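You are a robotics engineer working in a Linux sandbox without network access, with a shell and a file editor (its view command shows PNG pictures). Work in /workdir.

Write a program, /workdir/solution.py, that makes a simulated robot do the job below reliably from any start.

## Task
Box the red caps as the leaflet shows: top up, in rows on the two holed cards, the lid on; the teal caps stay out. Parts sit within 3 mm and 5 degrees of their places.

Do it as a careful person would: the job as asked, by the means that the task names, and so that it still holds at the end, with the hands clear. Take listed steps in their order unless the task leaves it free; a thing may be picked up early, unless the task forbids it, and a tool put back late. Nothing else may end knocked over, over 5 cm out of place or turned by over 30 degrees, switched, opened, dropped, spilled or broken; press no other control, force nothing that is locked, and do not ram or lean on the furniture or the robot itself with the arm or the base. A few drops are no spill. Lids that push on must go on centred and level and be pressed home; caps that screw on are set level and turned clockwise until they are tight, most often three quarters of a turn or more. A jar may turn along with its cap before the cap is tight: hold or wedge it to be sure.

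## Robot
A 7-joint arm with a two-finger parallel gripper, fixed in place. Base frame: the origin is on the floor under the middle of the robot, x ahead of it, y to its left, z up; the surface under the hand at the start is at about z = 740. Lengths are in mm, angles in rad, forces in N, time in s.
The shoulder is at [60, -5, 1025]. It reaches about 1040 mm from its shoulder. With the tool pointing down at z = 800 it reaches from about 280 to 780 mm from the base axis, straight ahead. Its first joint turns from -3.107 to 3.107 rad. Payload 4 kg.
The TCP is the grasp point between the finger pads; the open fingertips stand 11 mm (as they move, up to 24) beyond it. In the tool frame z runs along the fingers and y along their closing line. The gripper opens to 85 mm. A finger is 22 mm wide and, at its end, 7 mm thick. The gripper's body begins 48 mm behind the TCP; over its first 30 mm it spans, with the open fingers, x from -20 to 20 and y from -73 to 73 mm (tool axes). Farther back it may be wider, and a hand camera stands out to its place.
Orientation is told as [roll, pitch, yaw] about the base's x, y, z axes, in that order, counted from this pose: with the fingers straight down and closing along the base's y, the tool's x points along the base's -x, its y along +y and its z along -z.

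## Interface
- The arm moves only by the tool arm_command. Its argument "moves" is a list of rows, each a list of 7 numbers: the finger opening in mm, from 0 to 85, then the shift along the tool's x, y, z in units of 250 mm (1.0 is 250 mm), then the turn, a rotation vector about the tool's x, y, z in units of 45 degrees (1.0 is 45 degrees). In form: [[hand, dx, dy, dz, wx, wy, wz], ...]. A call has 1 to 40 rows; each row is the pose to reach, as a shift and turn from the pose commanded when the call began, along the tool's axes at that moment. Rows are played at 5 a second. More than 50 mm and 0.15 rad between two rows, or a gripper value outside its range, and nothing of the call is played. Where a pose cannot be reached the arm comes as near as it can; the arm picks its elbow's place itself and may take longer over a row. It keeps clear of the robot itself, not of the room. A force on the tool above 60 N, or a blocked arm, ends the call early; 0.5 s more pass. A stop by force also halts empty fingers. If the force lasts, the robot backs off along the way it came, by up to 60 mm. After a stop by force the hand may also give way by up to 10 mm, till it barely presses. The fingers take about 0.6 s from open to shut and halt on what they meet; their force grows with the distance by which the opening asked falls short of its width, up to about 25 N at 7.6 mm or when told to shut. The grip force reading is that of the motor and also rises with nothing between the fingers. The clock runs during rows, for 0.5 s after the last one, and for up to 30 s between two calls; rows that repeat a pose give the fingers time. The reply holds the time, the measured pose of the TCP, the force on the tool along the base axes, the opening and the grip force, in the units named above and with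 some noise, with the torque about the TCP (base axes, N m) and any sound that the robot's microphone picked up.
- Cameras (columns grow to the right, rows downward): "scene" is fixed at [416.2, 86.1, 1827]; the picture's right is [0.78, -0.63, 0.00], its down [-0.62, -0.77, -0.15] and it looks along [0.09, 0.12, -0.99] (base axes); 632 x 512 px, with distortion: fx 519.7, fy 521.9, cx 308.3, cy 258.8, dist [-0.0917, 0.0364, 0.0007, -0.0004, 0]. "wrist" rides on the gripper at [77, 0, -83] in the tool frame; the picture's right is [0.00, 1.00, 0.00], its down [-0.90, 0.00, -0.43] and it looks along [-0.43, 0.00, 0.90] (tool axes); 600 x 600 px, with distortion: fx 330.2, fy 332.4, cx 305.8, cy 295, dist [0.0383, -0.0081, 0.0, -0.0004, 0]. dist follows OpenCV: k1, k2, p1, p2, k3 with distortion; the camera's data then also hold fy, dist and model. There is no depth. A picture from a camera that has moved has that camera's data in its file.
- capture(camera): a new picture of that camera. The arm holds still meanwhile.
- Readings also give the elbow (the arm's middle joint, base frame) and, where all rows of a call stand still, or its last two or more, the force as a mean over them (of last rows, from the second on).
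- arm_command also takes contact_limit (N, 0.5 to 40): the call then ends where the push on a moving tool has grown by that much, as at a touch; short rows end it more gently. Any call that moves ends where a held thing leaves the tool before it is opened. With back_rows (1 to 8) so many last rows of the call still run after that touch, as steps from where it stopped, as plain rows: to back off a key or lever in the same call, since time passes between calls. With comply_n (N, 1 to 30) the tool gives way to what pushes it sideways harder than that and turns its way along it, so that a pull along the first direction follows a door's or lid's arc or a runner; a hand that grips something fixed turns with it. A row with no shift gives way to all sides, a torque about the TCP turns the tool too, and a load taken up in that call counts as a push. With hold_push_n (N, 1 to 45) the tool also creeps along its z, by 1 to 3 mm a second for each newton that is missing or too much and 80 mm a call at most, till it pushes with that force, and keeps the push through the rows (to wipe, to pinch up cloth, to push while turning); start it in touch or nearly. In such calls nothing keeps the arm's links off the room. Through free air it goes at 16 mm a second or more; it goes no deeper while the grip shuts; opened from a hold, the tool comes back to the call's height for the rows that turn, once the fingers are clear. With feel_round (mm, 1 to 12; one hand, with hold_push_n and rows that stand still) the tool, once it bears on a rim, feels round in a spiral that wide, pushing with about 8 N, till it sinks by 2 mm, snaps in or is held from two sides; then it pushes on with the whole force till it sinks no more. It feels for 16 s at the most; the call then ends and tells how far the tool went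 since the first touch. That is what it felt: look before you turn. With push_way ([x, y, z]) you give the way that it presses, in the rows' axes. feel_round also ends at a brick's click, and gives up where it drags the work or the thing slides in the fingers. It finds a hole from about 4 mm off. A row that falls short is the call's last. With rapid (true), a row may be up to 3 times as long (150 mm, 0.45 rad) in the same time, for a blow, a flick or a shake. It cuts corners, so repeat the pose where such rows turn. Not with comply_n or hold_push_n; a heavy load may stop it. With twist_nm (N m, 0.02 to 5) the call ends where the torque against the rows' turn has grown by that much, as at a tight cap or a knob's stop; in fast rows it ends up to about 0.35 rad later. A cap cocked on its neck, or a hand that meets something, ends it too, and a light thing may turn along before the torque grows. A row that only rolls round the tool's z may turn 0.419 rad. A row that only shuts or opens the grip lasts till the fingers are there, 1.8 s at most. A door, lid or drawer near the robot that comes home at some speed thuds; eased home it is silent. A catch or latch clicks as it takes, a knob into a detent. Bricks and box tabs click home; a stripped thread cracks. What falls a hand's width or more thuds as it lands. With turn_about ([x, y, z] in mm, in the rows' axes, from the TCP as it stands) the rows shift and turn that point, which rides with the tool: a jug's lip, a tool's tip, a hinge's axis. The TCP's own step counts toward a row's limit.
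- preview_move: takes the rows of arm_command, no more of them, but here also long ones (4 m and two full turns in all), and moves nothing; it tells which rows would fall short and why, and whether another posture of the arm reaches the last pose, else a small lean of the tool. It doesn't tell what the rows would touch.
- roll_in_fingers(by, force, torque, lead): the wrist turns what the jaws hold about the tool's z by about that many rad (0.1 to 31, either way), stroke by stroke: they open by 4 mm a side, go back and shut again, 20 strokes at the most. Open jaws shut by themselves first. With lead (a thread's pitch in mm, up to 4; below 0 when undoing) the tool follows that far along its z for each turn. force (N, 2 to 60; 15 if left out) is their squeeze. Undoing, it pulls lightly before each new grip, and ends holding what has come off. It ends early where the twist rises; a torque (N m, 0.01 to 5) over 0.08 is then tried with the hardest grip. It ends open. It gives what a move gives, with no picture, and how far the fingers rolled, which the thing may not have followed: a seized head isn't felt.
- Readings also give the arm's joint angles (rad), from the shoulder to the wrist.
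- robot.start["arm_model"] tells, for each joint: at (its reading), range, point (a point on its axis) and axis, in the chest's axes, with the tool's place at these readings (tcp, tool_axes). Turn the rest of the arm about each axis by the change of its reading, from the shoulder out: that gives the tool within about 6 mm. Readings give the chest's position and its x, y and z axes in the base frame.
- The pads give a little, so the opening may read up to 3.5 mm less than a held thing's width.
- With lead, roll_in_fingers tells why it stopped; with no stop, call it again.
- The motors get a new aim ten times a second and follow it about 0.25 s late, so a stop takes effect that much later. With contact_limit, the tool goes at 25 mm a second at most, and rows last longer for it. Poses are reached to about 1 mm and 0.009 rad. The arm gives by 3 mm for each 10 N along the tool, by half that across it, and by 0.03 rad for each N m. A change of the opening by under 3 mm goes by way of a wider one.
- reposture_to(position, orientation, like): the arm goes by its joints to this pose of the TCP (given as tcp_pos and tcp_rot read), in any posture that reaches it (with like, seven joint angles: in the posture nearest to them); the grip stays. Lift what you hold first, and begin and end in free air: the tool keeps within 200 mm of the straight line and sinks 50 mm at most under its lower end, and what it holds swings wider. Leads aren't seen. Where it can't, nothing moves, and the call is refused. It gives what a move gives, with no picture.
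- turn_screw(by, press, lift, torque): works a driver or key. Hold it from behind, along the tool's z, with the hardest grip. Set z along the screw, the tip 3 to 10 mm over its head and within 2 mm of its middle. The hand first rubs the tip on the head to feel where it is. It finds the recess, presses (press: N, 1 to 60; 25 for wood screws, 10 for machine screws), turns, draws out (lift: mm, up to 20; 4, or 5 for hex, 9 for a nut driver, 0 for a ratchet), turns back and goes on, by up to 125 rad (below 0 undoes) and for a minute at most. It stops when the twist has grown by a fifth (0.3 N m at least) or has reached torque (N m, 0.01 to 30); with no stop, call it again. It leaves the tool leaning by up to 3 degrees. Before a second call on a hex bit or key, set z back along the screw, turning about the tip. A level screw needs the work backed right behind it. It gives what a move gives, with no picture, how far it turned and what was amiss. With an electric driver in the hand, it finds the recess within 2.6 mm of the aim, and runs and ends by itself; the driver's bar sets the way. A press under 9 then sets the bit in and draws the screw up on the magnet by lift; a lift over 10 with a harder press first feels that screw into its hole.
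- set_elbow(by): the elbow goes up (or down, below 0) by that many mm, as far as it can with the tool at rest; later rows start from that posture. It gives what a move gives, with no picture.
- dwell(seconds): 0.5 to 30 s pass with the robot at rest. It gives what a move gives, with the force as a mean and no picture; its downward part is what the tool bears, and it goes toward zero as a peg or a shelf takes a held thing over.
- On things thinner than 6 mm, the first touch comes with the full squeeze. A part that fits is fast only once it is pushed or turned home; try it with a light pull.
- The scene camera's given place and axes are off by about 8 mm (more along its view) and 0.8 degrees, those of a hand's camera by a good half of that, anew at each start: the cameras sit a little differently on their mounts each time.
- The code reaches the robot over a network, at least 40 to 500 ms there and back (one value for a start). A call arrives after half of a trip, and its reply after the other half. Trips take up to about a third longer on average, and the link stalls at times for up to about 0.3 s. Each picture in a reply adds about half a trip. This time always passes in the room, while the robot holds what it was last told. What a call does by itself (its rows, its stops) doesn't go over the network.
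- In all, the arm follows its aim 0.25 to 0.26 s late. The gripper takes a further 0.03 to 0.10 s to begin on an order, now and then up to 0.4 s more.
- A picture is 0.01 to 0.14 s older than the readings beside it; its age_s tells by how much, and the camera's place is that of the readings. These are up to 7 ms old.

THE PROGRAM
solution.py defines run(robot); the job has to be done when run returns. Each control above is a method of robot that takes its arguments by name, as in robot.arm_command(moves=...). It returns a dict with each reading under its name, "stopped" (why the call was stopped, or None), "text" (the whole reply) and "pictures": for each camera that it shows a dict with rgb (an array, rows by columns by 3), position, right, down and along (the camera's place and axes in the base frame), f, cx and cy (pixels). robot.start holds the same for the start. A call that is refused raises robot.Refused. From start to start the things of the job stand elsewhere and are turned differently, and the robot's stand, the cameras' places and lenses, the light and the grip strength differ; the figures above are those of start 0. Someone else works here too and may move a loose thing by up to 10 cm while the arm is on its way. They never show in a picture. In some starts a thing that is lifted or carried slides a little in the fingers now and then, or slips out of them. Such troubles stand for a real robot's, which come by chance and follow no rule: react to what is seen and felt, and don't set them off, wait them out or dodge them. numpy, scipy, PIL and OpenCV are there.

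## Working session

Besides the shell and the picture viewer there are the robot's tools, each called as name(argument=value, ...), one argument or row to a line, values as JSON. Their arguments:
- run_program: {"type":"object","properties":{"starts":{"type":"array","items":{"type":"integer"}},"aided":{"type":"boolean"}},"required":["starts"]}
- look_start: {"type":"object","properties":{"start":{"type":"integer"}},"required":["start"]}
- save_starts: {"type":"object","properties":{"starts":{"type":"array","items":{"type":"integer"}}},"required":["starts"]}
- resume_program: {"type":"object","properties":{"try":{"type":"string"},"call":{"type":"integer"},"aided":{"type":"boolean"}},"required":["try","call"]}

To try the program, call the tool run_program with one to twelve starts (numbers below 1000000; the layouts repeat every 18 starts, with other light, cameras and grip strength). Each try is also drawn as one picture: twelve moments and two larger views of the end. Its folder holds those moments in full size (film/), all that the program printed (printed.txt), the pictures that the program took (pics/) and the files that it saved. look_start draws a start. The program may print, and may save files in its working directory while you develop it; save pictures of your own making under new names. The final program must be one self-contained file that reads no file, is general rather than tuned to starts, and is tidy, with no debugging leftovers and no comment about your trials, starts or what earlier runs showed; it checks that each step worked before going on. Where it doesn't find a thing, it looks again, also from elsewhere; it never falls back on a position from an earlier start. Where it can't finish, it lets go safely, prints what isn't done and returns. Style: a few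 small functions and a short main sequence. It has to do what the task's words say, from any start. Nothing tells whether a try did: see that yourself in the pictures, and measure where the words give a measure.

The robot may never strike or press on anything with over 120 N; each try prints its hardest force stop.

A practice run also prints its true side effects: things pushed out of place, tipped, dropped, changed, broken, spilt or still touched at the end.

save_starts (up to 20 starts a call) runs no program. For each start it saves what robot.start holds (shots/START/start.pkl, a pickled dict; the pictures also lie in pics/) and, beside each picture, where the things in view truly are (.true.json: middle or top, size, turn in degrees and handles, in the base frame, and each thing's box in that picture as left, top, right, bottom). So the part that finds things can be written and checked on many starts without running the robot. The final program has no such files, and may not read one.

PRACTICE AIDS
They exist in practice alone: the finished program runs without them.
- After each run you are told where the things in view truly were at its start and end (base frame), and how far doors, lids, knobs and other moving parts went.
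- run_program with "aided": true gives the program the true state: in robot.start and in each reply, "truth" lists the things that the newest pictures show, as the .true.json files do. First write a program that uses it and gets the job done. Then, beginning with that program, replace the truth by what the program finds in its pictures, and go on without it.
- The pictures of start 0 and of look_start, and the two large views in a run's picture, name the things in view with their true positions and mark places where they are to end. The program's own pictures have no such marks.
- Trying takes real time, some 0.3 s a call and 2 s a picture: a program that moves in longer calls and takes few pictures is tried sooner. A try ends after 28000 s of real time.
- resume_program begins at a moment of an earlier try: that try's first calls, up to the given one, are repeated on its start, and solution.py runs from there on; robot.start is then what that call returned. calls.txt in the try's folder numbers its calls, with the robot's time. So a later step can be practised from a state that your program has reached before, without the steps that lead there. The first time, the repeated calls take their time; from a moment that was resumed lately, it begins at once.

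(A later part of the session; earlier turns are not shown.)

View /workdir/v/scene0.png

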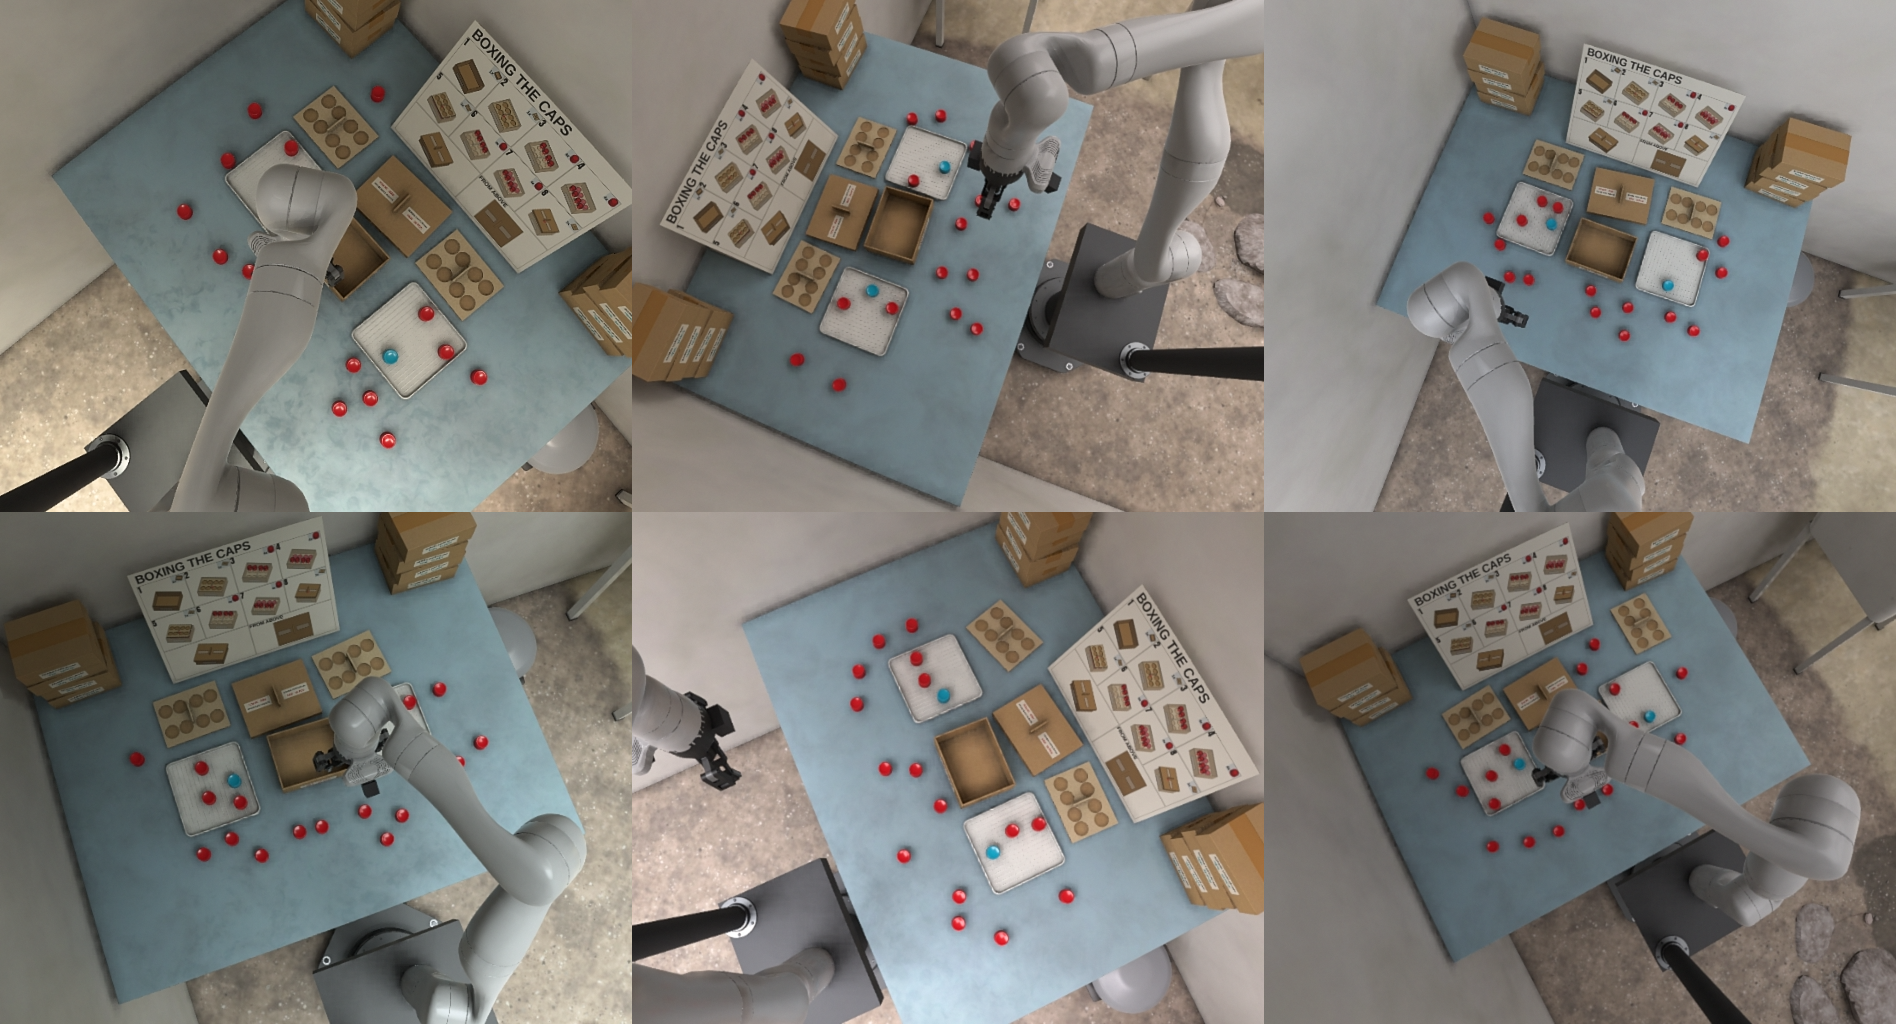

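View /workdir/v/wrist0.png

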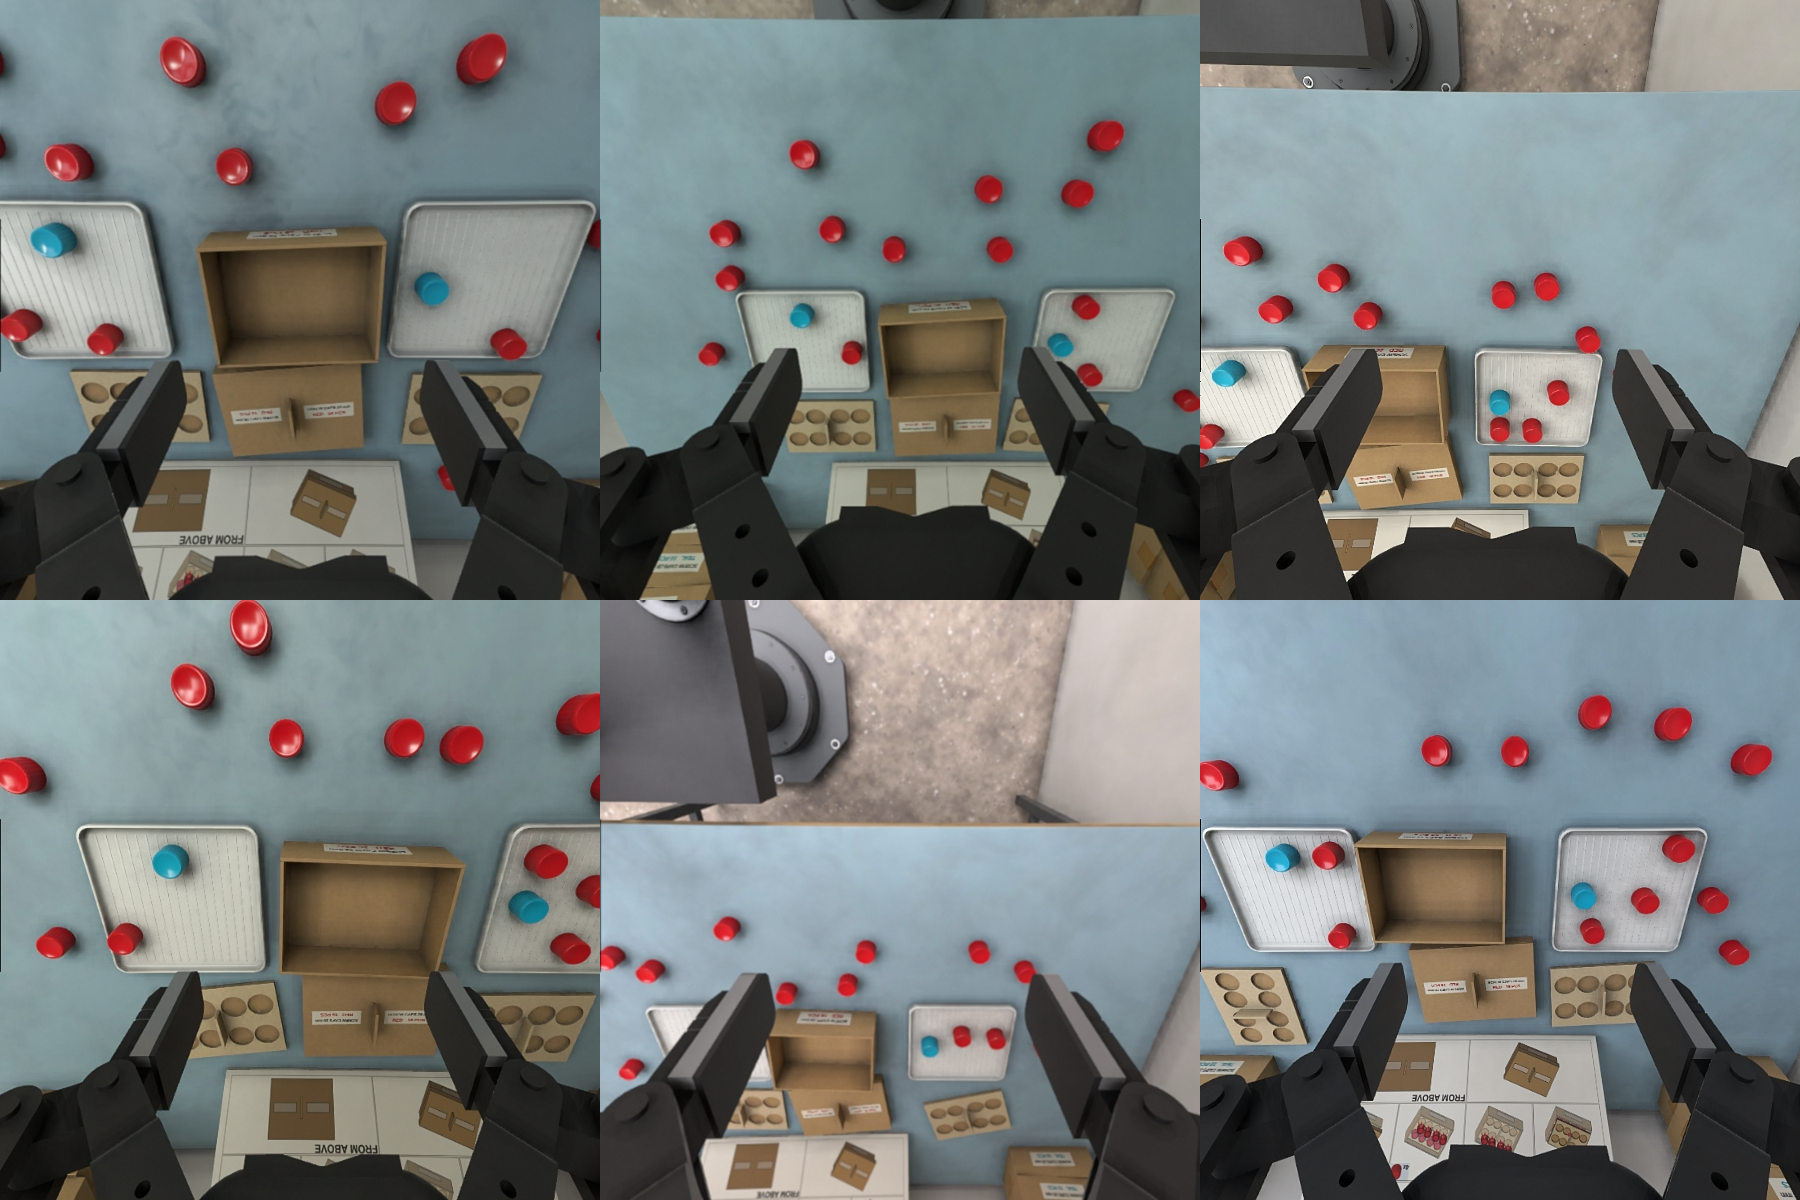

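View /workdir/v/leaf.png

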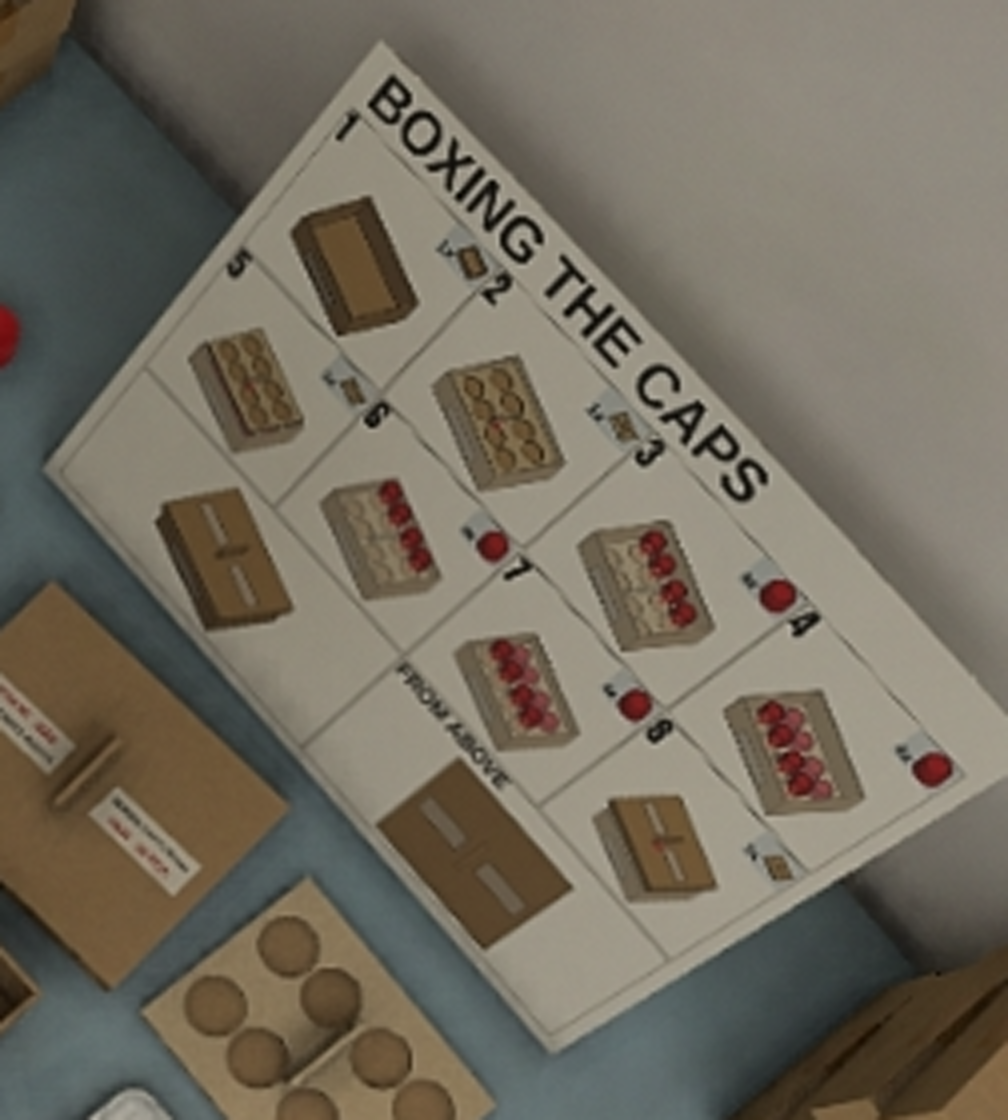

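View /workdir/v/scene1.png

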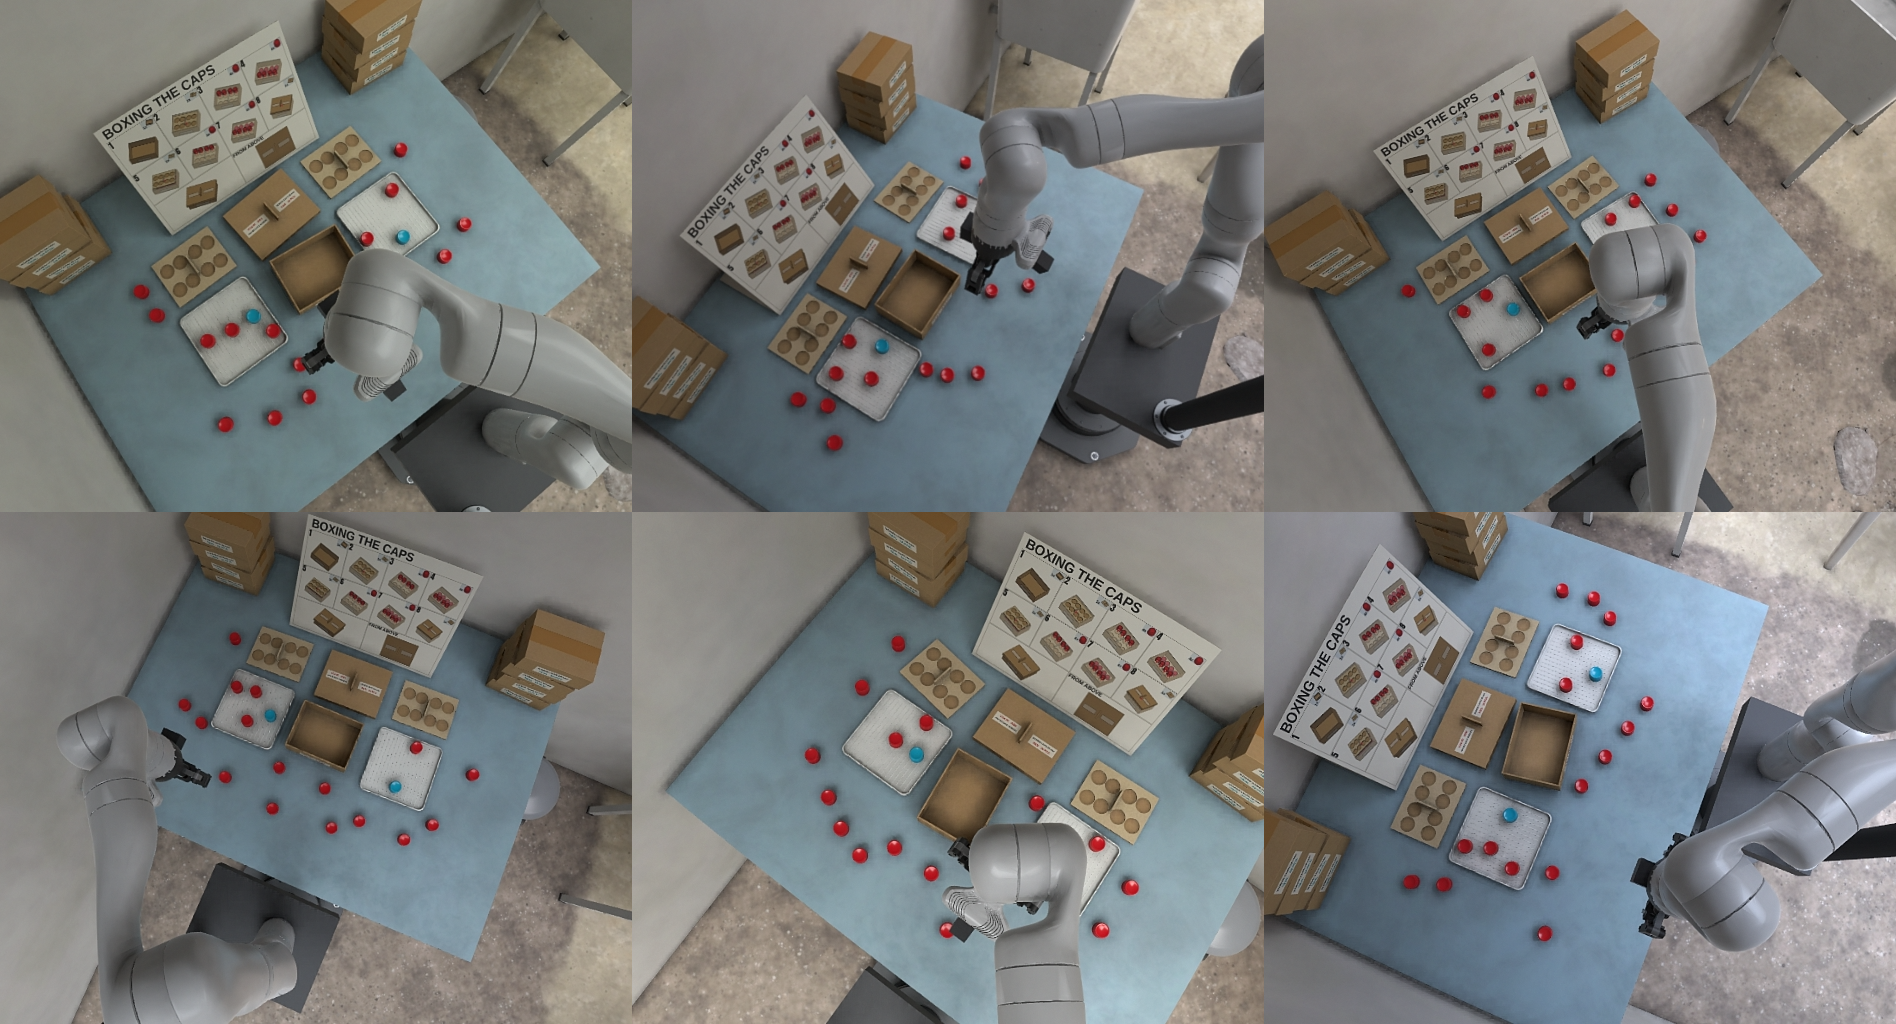

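View /workdir/v/scene2.png

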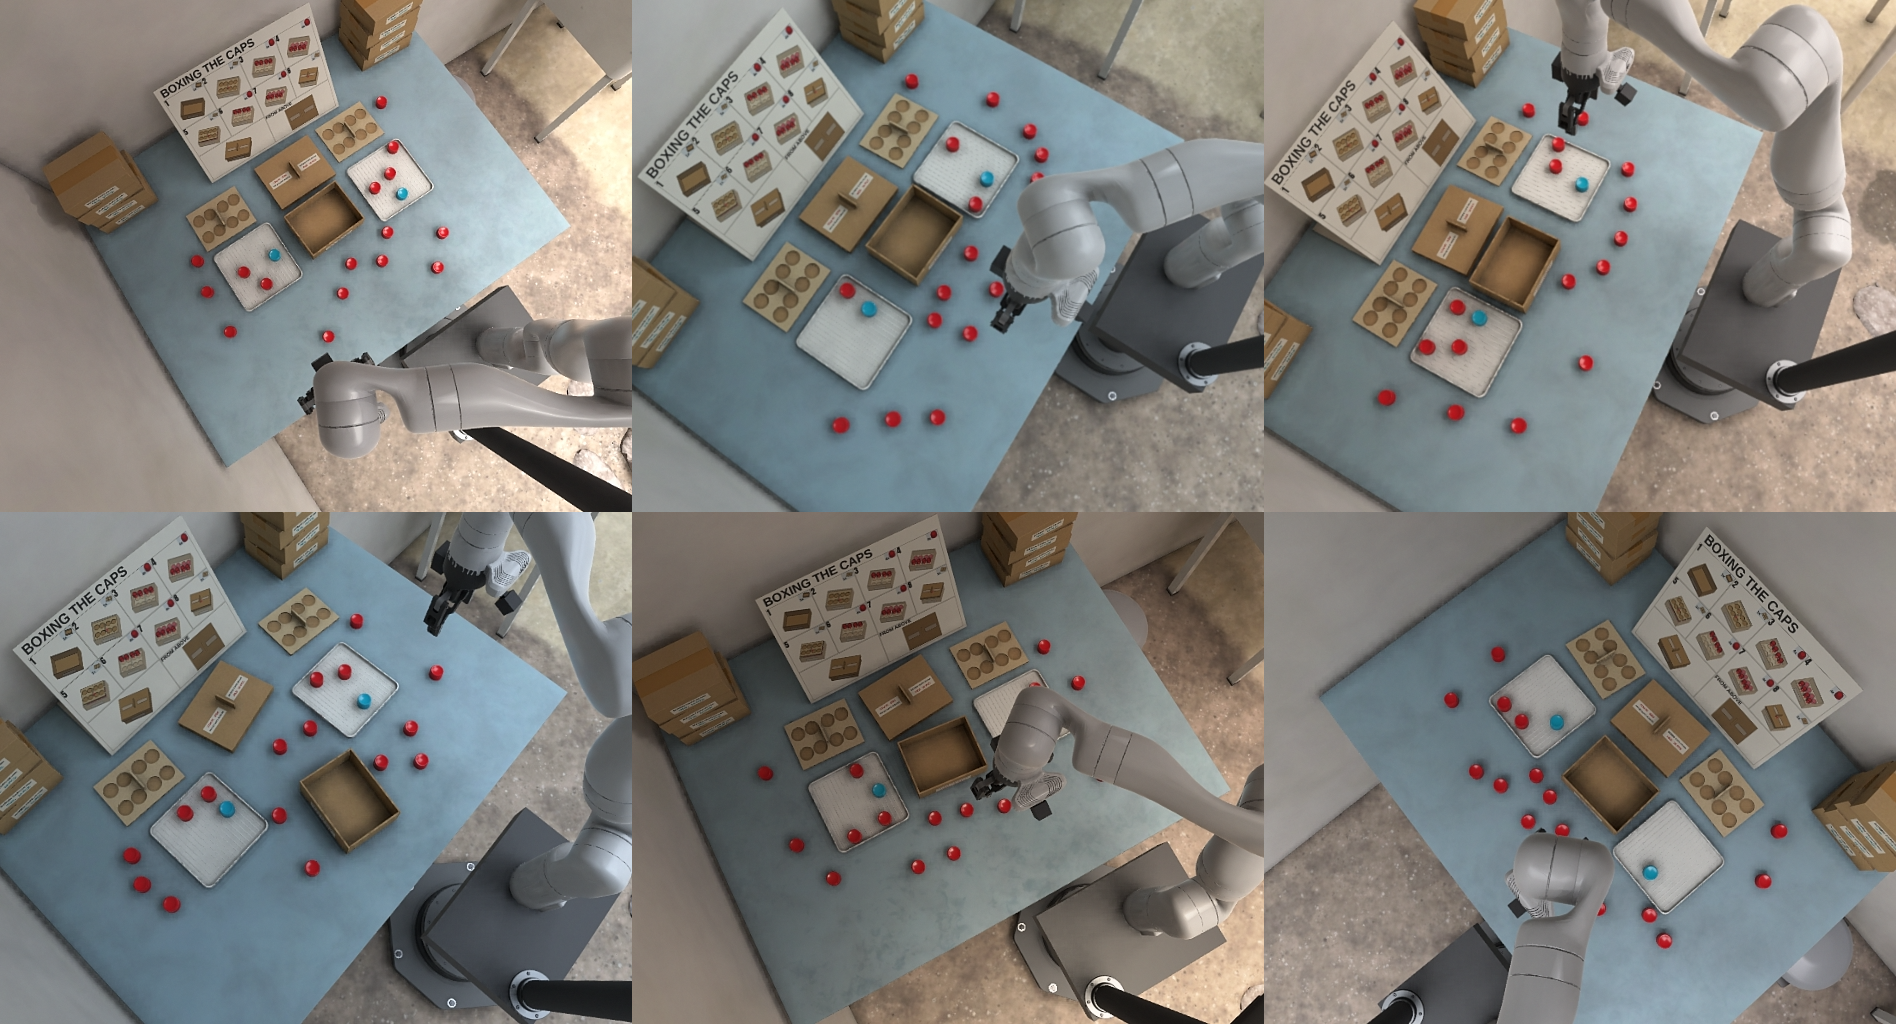

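```bash
cd /workdir; python3 -c "
import json,pickle,numpy as np
for i in range(18):
    d=pickle.load(open(f'shots/{i}/start.pkl','rb'))
    T={}
    for c in ['scene','wrist']:
        for t in json.load(open(f'shots/{i}/pics/000_{c}.true.json'))['things']:
            T[(t['name'],tuple(t['centre']))]=t
    print(i,d['tcp_pos'],d['tcp_rot'],d['joint angles'],d['chest position'],'f',d['pictures']['wrist']['f'])
    caps=[t for t in T.values() if t['name']=='drained cap']
    for t in T.values():
        if t['name']!='drained cap': print('   ',t['name'],t['centre'],t['size'],t['yaw'],t['foot_top_z'],{k:v for k,v in t.items() if k not in ('name','centre','size','yaw','foot_top_z','box','tilt')})
    c=np.array([t['centre'] for t in caps]); D=np.linalg.norm(c[:,None,:2]-c[None,:,:2],axis=2)+np.eye(len(c))*1e3
    print('    caps',len(caps),set(tuple(t['size']) for t in caps),set(t['tilt'] for t in caps),'mind %.0f'%D.min(),'r',np.hypot(c[:,0],c[:,1]).min().round(),np.hypot(c[:,0],c[:,1]).max().round(),c.min(0),c.max(0))
"
```

```text
0 [506.0, 208.5, 989.6] [0.0, -0.002, 0.0] [0.086, 0.548, -0.583, 1.398, 0.304, 1.283, 2.456] [0.0, -0.1, 1024.8] f 330.2
    cap carton [578.0, 199.0, 767.0] [167.0, 129.0, 54.0] -88.0 [740.0, 794.0] {}
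    holed card [753.0, 420.0, 752.0] [156.0, 118.0, 23.0] -90.0 [740.0, 763.0] {}
    holed card [747.0, 0.0, 752.0] [156.0, 118.0, 23.0] -91.0 [740.0, 763.0] {}
    caps 13 {(31.0, 29.0, 21.0)} {0} mind 70 r 378.0 969.0 [ 375. -160.  750.] [874. 561. 754.]
1 [420.5, 13.9, 1073.4] [0.0, -0.002, -0.002] [2.112, -0.642, 1.368, 1.665, 0.628, 1.613, 2.381] [-0.0, -0.2, 1024.7] f 330.2
    cap carton [621.0, 63.0, 767.0] [167.0, 129.0, 54.0] 94.0 [740.0, 794.0] {}
    holed card [800.0, 268.0, 752.0] [156.0, 118.0, 23.0] -94.0 [740.0, 763.0] {}
    holed card [798.0, -121.0, 752.0] [156.0, 118.0, 23.0] -90.0 [740.0, 763.0] {}
    caps 13 {(31.0, 29.0, 21.0)} {0} mind 62 r 377.0 870.0 [ 347. -280.  750.] [734. 483. 754.]
2 [306.4, 343.0, 1043.1] [0.0, 0.0, 0.0] [0.923, 0.283, -0.028, 1.532, 0.009, 1.325, 2.189] [0.0, 0.1, 1024.7] f 330.2
    cap carton [555.0, 179.0, 767.0] [167.0, 129.0, 54.0] -91.0 [740.0, 794.0] {}
    holed card [760.0, 400.0, 752.0] [156.0, 118.0, 23.0] -90.0 [740.0, 763.0] {}
    holed card [757.0, -35.0, 752.0] [156.0, 118.0, 23.0] -88.0 [740.0, 763.0] {}
    caps 13 {(31.0, 29.0, 21.0)} {0} mind 50 r 356.0 748.0 [ 354. -138.  750.] [642. 519. 754.]
3 [543.3, 4.8, 987.3] [0.0, 0.0, 0.0] [-0.522, 0.63, -0.929, 1.428, 0.508, 1.333, 2.71] [-0.0, 0.3, 1024.8] f 330.2
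    cap carton [622.0, 60.0, 767.0] [167.0, 129.0, 54.0] -92.0 [740.0, 794.0] {}
    holed card [812.0, 289.0, 752.0] [156.0, 118.0, 23.0] -89.0 [740.0, 763.0] {}
    holed card [801.0, -109.0, 752.0] [156.0, 118.0, 23.0] -83.0 [740.0, 763.0] {}
    caps 13 {(31.0, 29.0, 21.0)} {0} mind 51 r 432.0 869.0 [ 422. -283.  750.] [749. 440. 754.]
4 [161.2, 395.5, 1091.3] [0.0, 0.0, 0.0] [1.323, 0.229, 0.007, 1.449, -0.002, 1.463, 1.827] [0.0, 0.0, 1024.7] f 330.2
    cap carton [567.0, 263.0, 767.0] [167.0, 129.0, 54.0] -93.0 [740.0, 794.0] {}
    holed card [780.0, 528.0, 752.0] [156.0, 118.0, 23.0] -73.0 [740.0, 763.0] {}
    holed card [757.0, 83.0, 752.0] [156.0, 118.0, 23.0] -92.0 [740.0, 763.0] {}
    caps 13 {(31.0, 29.0, 21.0)} {0} mind 59 r 390.0 867.0 [378. -90. 750.] [643. 644. 754.]
5 [465.1, 196.9, 1058.7] [0.0, 0.0, 0.0] [0.059, 0.403, -0.597, 1.384, 0.223, 1.422, 2.491] [0.2, -0.0, 1024.8] f 330.2
    cap carton [557.0, 106.0, 767.0] [167.0, 129.0, 54.0] -91.0 [740.0, 794.0] {}
    holed card [752.0, 339.0, 752.0] [156.0, 118.0, 23.0] -85.0 [740.0, 763.0] {}
    holed card [777.0, -204.0, 752.0] [156.0, 118.0, 23.0] 180.0 [740.0, 763.0] {}
    caps 13 {(31.0, 29.0, 21.0)} {0} mind 76 r 447.0 841.0 [ 365. -231.  750.] [780. 515. 754.]
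6 [417.1, 193.5, 1087.0] [0.0, 0.0, 0.0] [0.077, 0.272, -0.562, 1.454, 0.145, 1.457, 2.503] [-0.1, -0.0, 1024.9] f 330.2
    cap carton [574.0, 119.0, 767.0] [167.0, 129.0, 54.0] -95.0 [740.0, 794.0] {}
    holed card [748.0, 338.0, 752.0] [156.0, 118.0, 23.0] -88.0 [740.0, 763.0] {}
    holed card [757.0, -85.0, 752.0] [156.0, 118.0, 23.0] -88.0 [740.0, 763.0] {}
    caps 13 {(31.0, 29.0, 21.0)} {0} mind 57 r 452.0 897.0 [ 365. -223.  750.] [766. 469. 754.]
7 [425.9, 172.9, 1040.9] [0.0, 0.0, 0.0] [-0.033, 0.305, -0.634, 1.576, 0.185, 1.319, 2.517] [0.2, 0.0, 1024.8] f 330.2
    cap carton [573.0, 190.0, 767.0] [167.0, 129.0, 54.0] -93.0 [740.0, 794.0] {}
    holed card [756.0, 390.0, 752.0] [156.0, 118.0, 23.0] -91.0 [740.0, 763.0] {}
    holed card [747.0, -59.0, 752.0] [156.0, 118.0, 23.0] -96.0 [740.0, 763.0] {}
    caps 13 {(31.0, 29.0, 21.0)} {0} mind 48 r 358.0 862.0 [ 356. -212.  750.] [683. 561. 754.]
8 [408.3, -122.6, 1092.5] [0.0, 0.0, 0.0] [0.161, 0.141, 0.593, 1.576, -0.079, 1.449, -2.704] [0.1, 0.0, 1024.9] f 330.2
    cap carton [566.0, -108.0, 767.0] [167.0, 129.0, 54.0] -91.0 [740.0, 794.0] {}
    holed card [766.0, 102.0, 752.0] [156.0, 118.0, 23.0] -91.0 [740.0, 763.0] {}
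    holed card [756.0, -310.0, 752.0] [156.0, 118.0, 23.0] -88.0 [740.0, 763.0] {}
    caps 13 {(31.0, 29.0, 21.0)} {0} mind 68 r 337.0 813.0 [ 328. -475.  750.] [781. 225. 754.]
9 [344.4, 304.6, 1027.5] [0.0, 0.0, 0.0] [0.778, 0.281, -0.051, 1.587, 0.014, 1.274, 2.309] [0.0, -0.0, 1024.8] f 330.2
    cap carton [575.0, 87.0, 767.0] [167.0, 129.0, 54.0] -90.0 [740.0, 794.0] {}
    holed card [749.0, 292.0, 752.0] [156.0, 118.0, 23.0] -88.0 [740.0, 763.0] {}
    holed card [757.0, -135.0, 752.0] [156.0, 118.0, 23.0] -88.0 [740.0, 763.0] {}
    caps 13 {(31.0, 29.0, 21.0)} {0} mind 54 r 366.0 853.0 [ 351. -312.  750.] [740. 472. 754.]
10 [428.4, 132.6, 1040.4] [0.002, -0.002, 0.0] [-0.361, 0.349, -0.965, 1.614, 0.293, 1.332, 2.498] [0.0, -0.0, 1024.8] f 330.2
    cap carton [552.0, 252.0, 767.0] [167.0, 129.0, 54.0] 6.0 [740.0, 794.0] {}
    holed card [753.0, 454.0, 752.0] [156.0, 118.0, 23.0] -100.0 [740.0, 763.0] {}
    holed card [742.0, -9.0, 752.0] [156.0, 118.0, 23.0] -88.0 [740.0, 763.0] {}
    caps 13 {(31.0, 29.0, 21.0)} {0} mind 68 r 450.0 959.0 [ 335. -128.  750.] [761. 583. 754.]
11 [270.6, 371.7, 1079.1] [0.002, 0.0, 0.0] [1.033, 0.278, -0.026, 1.422, 0.007, 1.44, 2.082] [-0.0, 0.0, 1024.8] f 330.2
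    cap carton [571.0, 177.0, 767.0] [167.0, 129.0, 54.0] -81.0 [740.0, 794.0] {}
    holed card [754.0, 392.0, 752.0] [156.0, 118.0, 23.0] -90.0 [740.0, 763.0] {}
    holed card [757.0, -35.0, 752.0] [156.0, 118.0, 23.0] -88.0 [740.0, 763.0] {}
    caps 13 {(31.0, 29.0, 21.0)} {0} mind 57 r 386.0 906.0 [ 386. -185.  750.] [715. 557. 754.]
12 [256.4, 381.9, 1064.7] [0.0, 0.0, 0.0] [1.058, 0.29, -0.047, 1.454, 0.014, 1.398, 2.035] [0.2, -0.1, 1024.7] f 330.2
    cap carton [577.0, 183.0, 767.0] [167.0, 129.0, 54.0] -88.0 [740.0, 794.0] {}
    holed card [742.0, 408.0, 752.0] [156.0, 118.0, 23.0] -91.0 [740.0, 763.0] {}
    holed card [754.0, -24.0, 752.0] [156.0, 118.0, 23.0] -89.0 [740.0, 763.0] {}
    caps 13 {(31.0, 29.0, 21.0)} {0} mind 59 r 307.0 854.0 [ 307. -149.  750.] [774. 547. 754.]
13 [332.5, 317.6, 1024.3] [0.0, 0.0, 0.0] [0.827, 0.288, -0.042, 1.588, 0.012, 1.265, 2.269] [-0.0, 0.1, 1024.9] f 330.2
    cap carton [580.0, 261.0, 767.0] [167.0, 129.0, 54.0] -92.0 [740.0, 794.0] {}
    holed card [751.0, 496.0, 752.0] [156.0, 118.0, 23.0] -90.0 [740.0, 763.0] {}
    holed card [757.0, 65.0, 752.0] [156.0, 118.0, 23.0] -88.0 [740.0, 763.0] {}
    caps 13 {(31.0, 29.0, 21.0)} {0} mind 60 r 428.0 822.0 [ 339. -117.  750.] [634. 661. 754.]
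14 [540.2, -60.1, 992.1] [0.0, 0.0, 0.0] [0.316, 0.515, 0.714, 1.459, -0.342, 1.295, -2.716] [0.0, 0.1, 1024.7] f 330.2
    cap carton [560.0, 205.0, 767.0] [167.0, 129.0, 54.0] -90.0 [740.0, 794.0] {}
    holed card [757.0, 395.0, 752.0] [156.0, 118.0, 23.0] -92.0 [740.0, 763.0] {}
    holed card [751.0, -28.0, 752.0] [156.0, 118.0, 23.0] -92.0 [740.0, 763.0] {}
    caps 13 {(31.0, 29.0, 21.0)} {0} mind 68 r 404.0 873.0 [ 333. -200.  750.] [661. 570. 754.]
15 [492.5, -170.2, 1062.4] [0.0, -0.002, 0.0] [0.103, 0.424, 0.757, 1.361, -0.288, 1.466, -2.503] [0.0, 0.0, 1024.7] f 330.2
    cap carton [448.0, 116.0, 767.0] [167.0, 129.0, 54.0] 167.0 [740.0, 794.0] {}
    holed card [808.0, 373.0, 752.0] [156.0, 118.0, 23.0] -94.0 [740.0, 763.0] {}
    holed card [827.0, -152.0, 752.0] [156.0, 118.0, 23.0] -96.0 [740.0, 763.0] {}
    caps 13 {(31.0, 29.0, 21.0)} {0} mind 61 r 396.0 854.0 [ 392. -240.  750.] [721. 514. 754.]
16 [412.1, 182.6, 1068.3] [0.0, 0.0, 0.0] [-0.061, 0.281, -0.712, 1.531, 0.185, 1.4, 2.477] [-0.1, 0.2, 1024.6] f 330.2
    cap carton [572.0, 230.0, 767.0] [167.0, 129.0, 54.0] -95.0 [740.0, 794.0] {}
    holed card [757.0, 445.0, 752.0] [156.0, 118.0, 23.0] -92.0 [740.0, 763.0] {}
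    holed card [747.0, 9.0, 752.0] [156.0, 118.0, 23.0] -91.0 [740.0, 763.0] {}
    caps 13 {(31.0, 29.0, 21.0)} {0} mind 78 r 374.0 953.0 [ 366. -117.  750.] [735. 612. 754.]
17 [388.6, 185.2, 994.6] [0.0, 0.0, 0.0] [-0.016, 0.286, -0.67, 1.765, 0.192, 1.155, 2.428] [-0.2, -0.1, 1024.9] f 330.2
    cap carton [573.0, 260.0, 767.0] [167.0, 129.0, 54.0] -86.0 [740.0, 794.0] {}
    holed card [757.0, 491.0, 752.0] [156.0, 118.0, 23.0] -97.0 [740.0, 763.0] {}
    holed card [757.0, 93.0, 752.0] [156.0, 118.0, 23.0] -92.0 [740.0, 763.0] {}
    caps 13 {(31.0, 29.0, 21.0)} {0} mind 55 r 399.0 868.0 [369. -49. 750.] [797. 653. 754.]
```

```bash
cd /workdir; mkdir -p dev; cat > dev/base.py <<'EOF'
import numpy as np, cv2, pickle, time
from scipy.spatial.transform import Rotation as Rot
R0=np.diag([-1.,1,-1])
def rv(v): return Rot.from_rotvec(v).as_matrix()
def ori(yaw,lean=0.,way=None):
    """yaw: direction (base) of the tool's +x (camera side); lean: tip leans toward way"""
    if way is None: way=yaw
    return rv(lean*np.array([np.sin(way),-np.cos(way),0]))@rv([0,0,yaw+np.pi])@R0
class Arm:
    def __init__(s,robot):
        s.r=robot; s.log=[]; s.take(robot.start,'start'); s.gap=85.; s.cp,s.cR=s.p.copy(),s.R.copy()
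    def take(s,o,tag=''):
        s.o=o; s.p=np.array(o['tcp_pos'],float); s.R=Rot.from_euler('xyz',o['tcp_rot']).as_matrix()@R0
        s.log.append((tag,o)); return o
    def go(s,p,R,gap=None,step=40,tag='',hold=0,**kw):
        if gap is not None: s.gap=gap
        d=s.cR.T@(np.array(p,float)-s.cp); w=Rot.from_matrix(s.cR.T@R).as_rotvec()
        n=int(max(1,np.ceil(np.linalg.norm(d)/step),np.ceil(np.linalg.norm(w)/0.14)))
        rows=[[s.gap,*(d*k/n/250),*(w*k/n/(np.pi/4))] for k in range(1,n+1)]
        rows+=[rows[-1]]*hold
        t=time.time()
        o=s.take(s.r.arm_command(moves=[[float(x) for x in r] for r in rows],**kw),tag)
        s.cp,s.cR=np.array(p,float),R
        print(tag,'t',o['time'],'err',(s.p-s.cp).round(1),Rot.from_matrix(s.R@R.T).as_rotvec().round(4),'F',o['force'],'gap',o['finger_gap'],o['grip_force'],'q',o['joint angles'],o['stopped'],list(o.get('pictures',{})))
        if o['stopped']: s.cp,s.cR=s.p.copy(),s.R.copy(); print(o['text'])
        return o
    def post(s,p,R,like):
        o=s.take(s.r.reposture_to(position=list(map(float,p)),orientation=list(map(float,Rot.from_matrix(R@R0).as_euler('xyz'))),like=like),'post')
        print(o['text']); s.cp,s.cR=np.array(p,float),R
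    def snap(s,tag,cam='wrist'):
        o=s.r.capture(camera=cam); s.log.append((tag,o)); return o
    def save(s): pickle.dump(s.log,open('log.pkl','wb'))
EOF
cat dev/base.py > solution.py; cat >> solution.py <<'EOF'
def run(robot):
    a=Arm(robot)
    try:
        print(robot.start.keys()); print([ (t['name'],t['centre']) for t in robot.start.get('truth',[])])
        D=np.radians
        a.post([480,150,1080],ori(0),[0.3,0.4,0,1.4,0,1.3,0])
        o=a.go([480,150,1080],ori(0),tag='home'); print(o['text']); print(o.keys())
        o=a.snap('home'); print(o['text'],o.keys())
        a.go([560,200,1100],ori(0,D(25)),tag='survey');a.snap('survey')
        a.go([720,200,1000],ori(0,D(70)),tag='leaflet');a.snap('leaflet')
        a.go([780,200,950],ori(0,D(70)),tag='leaflet2');a.snap('leaflet2')
        a.go([740,200,880],ori(0,D(25)),tag='lid');a.snap('lid')
        a.go([700,200,830],ori(0,D(0)),tag='lid2');a.snap('lid2')
        a.go([740,0,830],ori(0,D(20)),tag='card');a.snap('card')
        a.go([745,0,790],ori(0,D(20)),gap=30,tag='card2');a.snap('card2')
        a.go([745,0,830],ori(0,D(20)),gap=85,tag='card3');a.snap('card3')
        a.go([700,0,830],ori(D(90),0),tag='card4');a.snap('card4')
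        a.go([578,199,860],ori(D(90),0),tag='box');a.snap('box')
        a.go([578,199,860],ori(D(0),0),tag='box2');a.snap('box2')
        a.go([578,199,860],ori(D(-90),0),tag='box3');a.snap('box3')
        a.go([454,145,830],ori(D(-90),0),tag='cap');a.snap('cap')
        a.go([454,145,785],ori(D(-90),0),gap=50,tag='cap2');a.snap('cap2')
        a.go([454,145,772],ori(D(-90),0),gap=50,tag='cap3');a.snap('cap3')
        a.go([454,145,772],ori(D(-90),0),gap=0,tag='cap4',hold=3);a.snap('cap4')
        a.go([454,145,850],ori(D(-90),0),gap=0,tag='cap5',hold=3);a.snap('cap5');a.snap('cap5','scene')
        a.go([454,145,773],ori(D(-90),0),gap=0,tag='cap6',hold=3)
        a.go([454,145,773],ori(D(-90),0),gap=40,tag='cap7',hold=3)
        a.go([454,145,850],ori(D(-90),0),gap=40,tag='cap8',hold=3);a.snap('cap8')
        print(robot.preview_move(moves=[[40,0,-2,0,0,0,0]]))
    finally: a.save()
EOF
```

```text
(no output)
```

run_program(
  starts=[0],
  aided=true,
)

```text
start 0: the program ran to its end; ended at 50 s after 43 calls; force stops 0; side effects: none; picture: runs/002_start0/film.png
truly, at the start (base frame, mm): cap carton middle [578.0, 199.0, 767.0], turned -88.0 degrees; holed card middle [753.0, 420.0, 752.0], turned -90.0 degrees; drained cap middle [406.0, 285.0, 750.0], turned -3.0 degrees; drained cap middle [454.0, 145.0, 750.0], turned -42.0 degrees; drained cap middle [643.0, 440.0, 754.0], turned -115.0 degrees; drained cap middle [377.0, 349.0, 750.0], turned -172.0 degrees; drained cap middle [377.0, 475.0, 750.0], turned -73.0 degrees; drained cap middle [636.0, 561.0, 750.0], turned -30.0 degrees; drained cap middle [519.0, 506.0, 750.0], turned 137.0 degrees; drained cap middle [874.0, 419.0, 750.0], turned -174.0 degrees; holed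 card middle [747.0, 0.0, 752.0], turned -91.0 degrees; drained cap middle [617.0, -101.0, 754.0], turned 48.0 degrees; drained cap middle [375.0, -50.0, 750.0], turned -12.0 degrees; drained cap middle [453.0, -1.0, 750.0], turned -119.0 degrees; drained cap middle [379.0, 112.0, 750.0], turned 16.0 degrees; drained cap middle [411.0, -160.0, 750.0], turned 179.0 degrees
truly, at the end (base frame, mm): cap carton middle [578.0, 199.0, 767.0], turned -88.0 degrees; holed card middle [753.0, 420.0, 752.0], turned -90.0 degrees; drained cap middle [406.0, 285.0, 750.0], turned -3.0 degrees; drained cap middle [453.0, 144.0, 750.0], turned -43.0 degrees; drained cap middle [643.0, 440.0, 754.0], turned -115.0 degrees; drained cap middle [377.0, 349.0, 750.0], turned -172.0 degrees; drained cap middle [377.0, 475.0, 750.0], turned -73.0 degrees; drained cap middle [636.0, 561.0, 750.0], turned -30.0 degrees; drained cap middle [519.0, 506.0, 750.0], turned 137.0 degrees; drained cap middle [874.0, 419.0, 750.0], turned -174.0 degrees; holed card middle [747.0, 0.0, 752.0], turned -91.0 degrees; drained cap middle [617.0, -101.0, 754.0], turned 48.0 degrees; drained cap middle [375.0, -50.0, 750.0], turned -12.0 degrees; drained cap middle [453.0, -1.0, 750.0], turned -119.0 degrees; drained cap middle [379.0, 112.0, 750.0], turned 16.0 degrees; drained cap middle [411.0, -160.0, 750.0], turned 179.0 degrees
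 no clear posture reaches the last pose from here)', 'would fall short': 'row 1 (row 1: joint 4 at its end (1 is at the shoulder); short by 186.0 mm and 0.0 rad; no clear posture reaches the last pose from here)', 'truth': [{'name': 'cap carton', 'centre': [578.0, 199.0, 767.0], 'size': [167.0, 129.0, 54.0], 'yaw': -88.0, 'tilt': 0, 'foot_top_z': [740.0, 794.0]}, {'name': 'holed card', 'centre': [753.0, 420.0, 752.0], 'size': [156.0, 118.0, 23.0], 'yaw': -90.0, 'tilt': 0, 'foot_top_z': [740.0, 763.0]}, {'name': 'drained cap', 'centre': [406.0, 285.0, 750.0], 'size': [31.0, 29.0, 21.0], 'yaw': -3.0, 'tilt': 0, 'foot_top_z': [740.0, 761.0]}, {'name': 'drained cap', 'centre': [453.0, 144.0, 750.0], 'size': [31.0, 29.0, 21.0], 'yaw': -43.0, 'tilt': 0, 'foot_top_z': [740.0, 761.0]}, {'name': 'drained cap', 'centre': [643.0, 440.0, 754.0], 'size': [31.0, 29.0, 21.0], 'yaw': -115.0, 'tilt': 0, 'foot_top_z': [744.0, 765.0]}, {'name': 'drained cap', 'centre': [377.0, 349.0, 750.0], 'size': [31.0, 29.0, 21.0], 'yaw': -172.0, 'tilt': 0, 'foot_top_z': [740.0, 761.0]}, {'name': 'drained cap', 'centre': [377.0, 475.0, 750.0], 'size': [31.0, 29.0, 21.0], 'yaw': -73.0, 'tilt': 0, 'foot_top_z': [740.0, 761.0]}, {'name': 'drained cap', 'centre': [636.0, 561.0, 750.0], 'size': [31.0, 29.0, 21.0], 'yaw': -30.0, 'tilt': 0, 'foot_top_z': [740.0, 761.0]}, {'name': 'drained cap', 'centre': [519.0, 506.0, 750.0], 'size': [31.0, 29.0, 21.0], 'yaw': 137.0, 'tilt': 0, 'foot_top_z': [740.0, 761.0]}, {'name': 'drained cap', 'centre': [874.0, 419.0, 750.0], 'size': [31.0, 29.0, 21.0], 'yaw': -174.0, 'tilt': 0, 'foot_top_z': [740.0, 761.0]}, {'name': 'holed card', 'centre': [747.0, 0.0, 752.0], 'size': [156.0, 118.0, 23.0], 'yaw': -91.0, 'tilt': 0, 'foot_top_z': [740.0, 763.0]}, {'name': 'drained cap',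 'centre': [617.0, -101.0, 754.0], 'size': [31.0, 29.0, 21.0], 'yaw': 48.0, 'tilt': 0, 'foot_top_z': [744.0, 765.0]}, {'name': 'drained cap', 'centre': [375.0, -50.0, 750.0], 'size': [31.0, 29.0, 21.0], 'yaw': -12.0, 'tilt': 0, 'foot_top_z': [740.0, 761.0]}, {'name': 'drained cap', 'centre': [453.0, -1.0, 750.0], 'size': [31.0, 29.0, 21.0], 'yaw': -119.0, 'tilt': 0, 'foot_top_z': [740.0, 761.0]}, {'name': 'drained cap', 'centre': [379.0, 112.0, 750.0], 'size': [31.0, 29.0, 21.0], 'yaw': 16.0, 'tilt': 0, 'foot_top_z': [740.0, 761.0]}, {'name': 'drained cap', 'centre': [411.0, -160.0, 750.0], 'size': [31.0, 29.0, 21.0], 'yaw': 179.0, 'tilt': 0, 'foot_top_z': [740.0, 761.0]}], 'pictures': {}}
```

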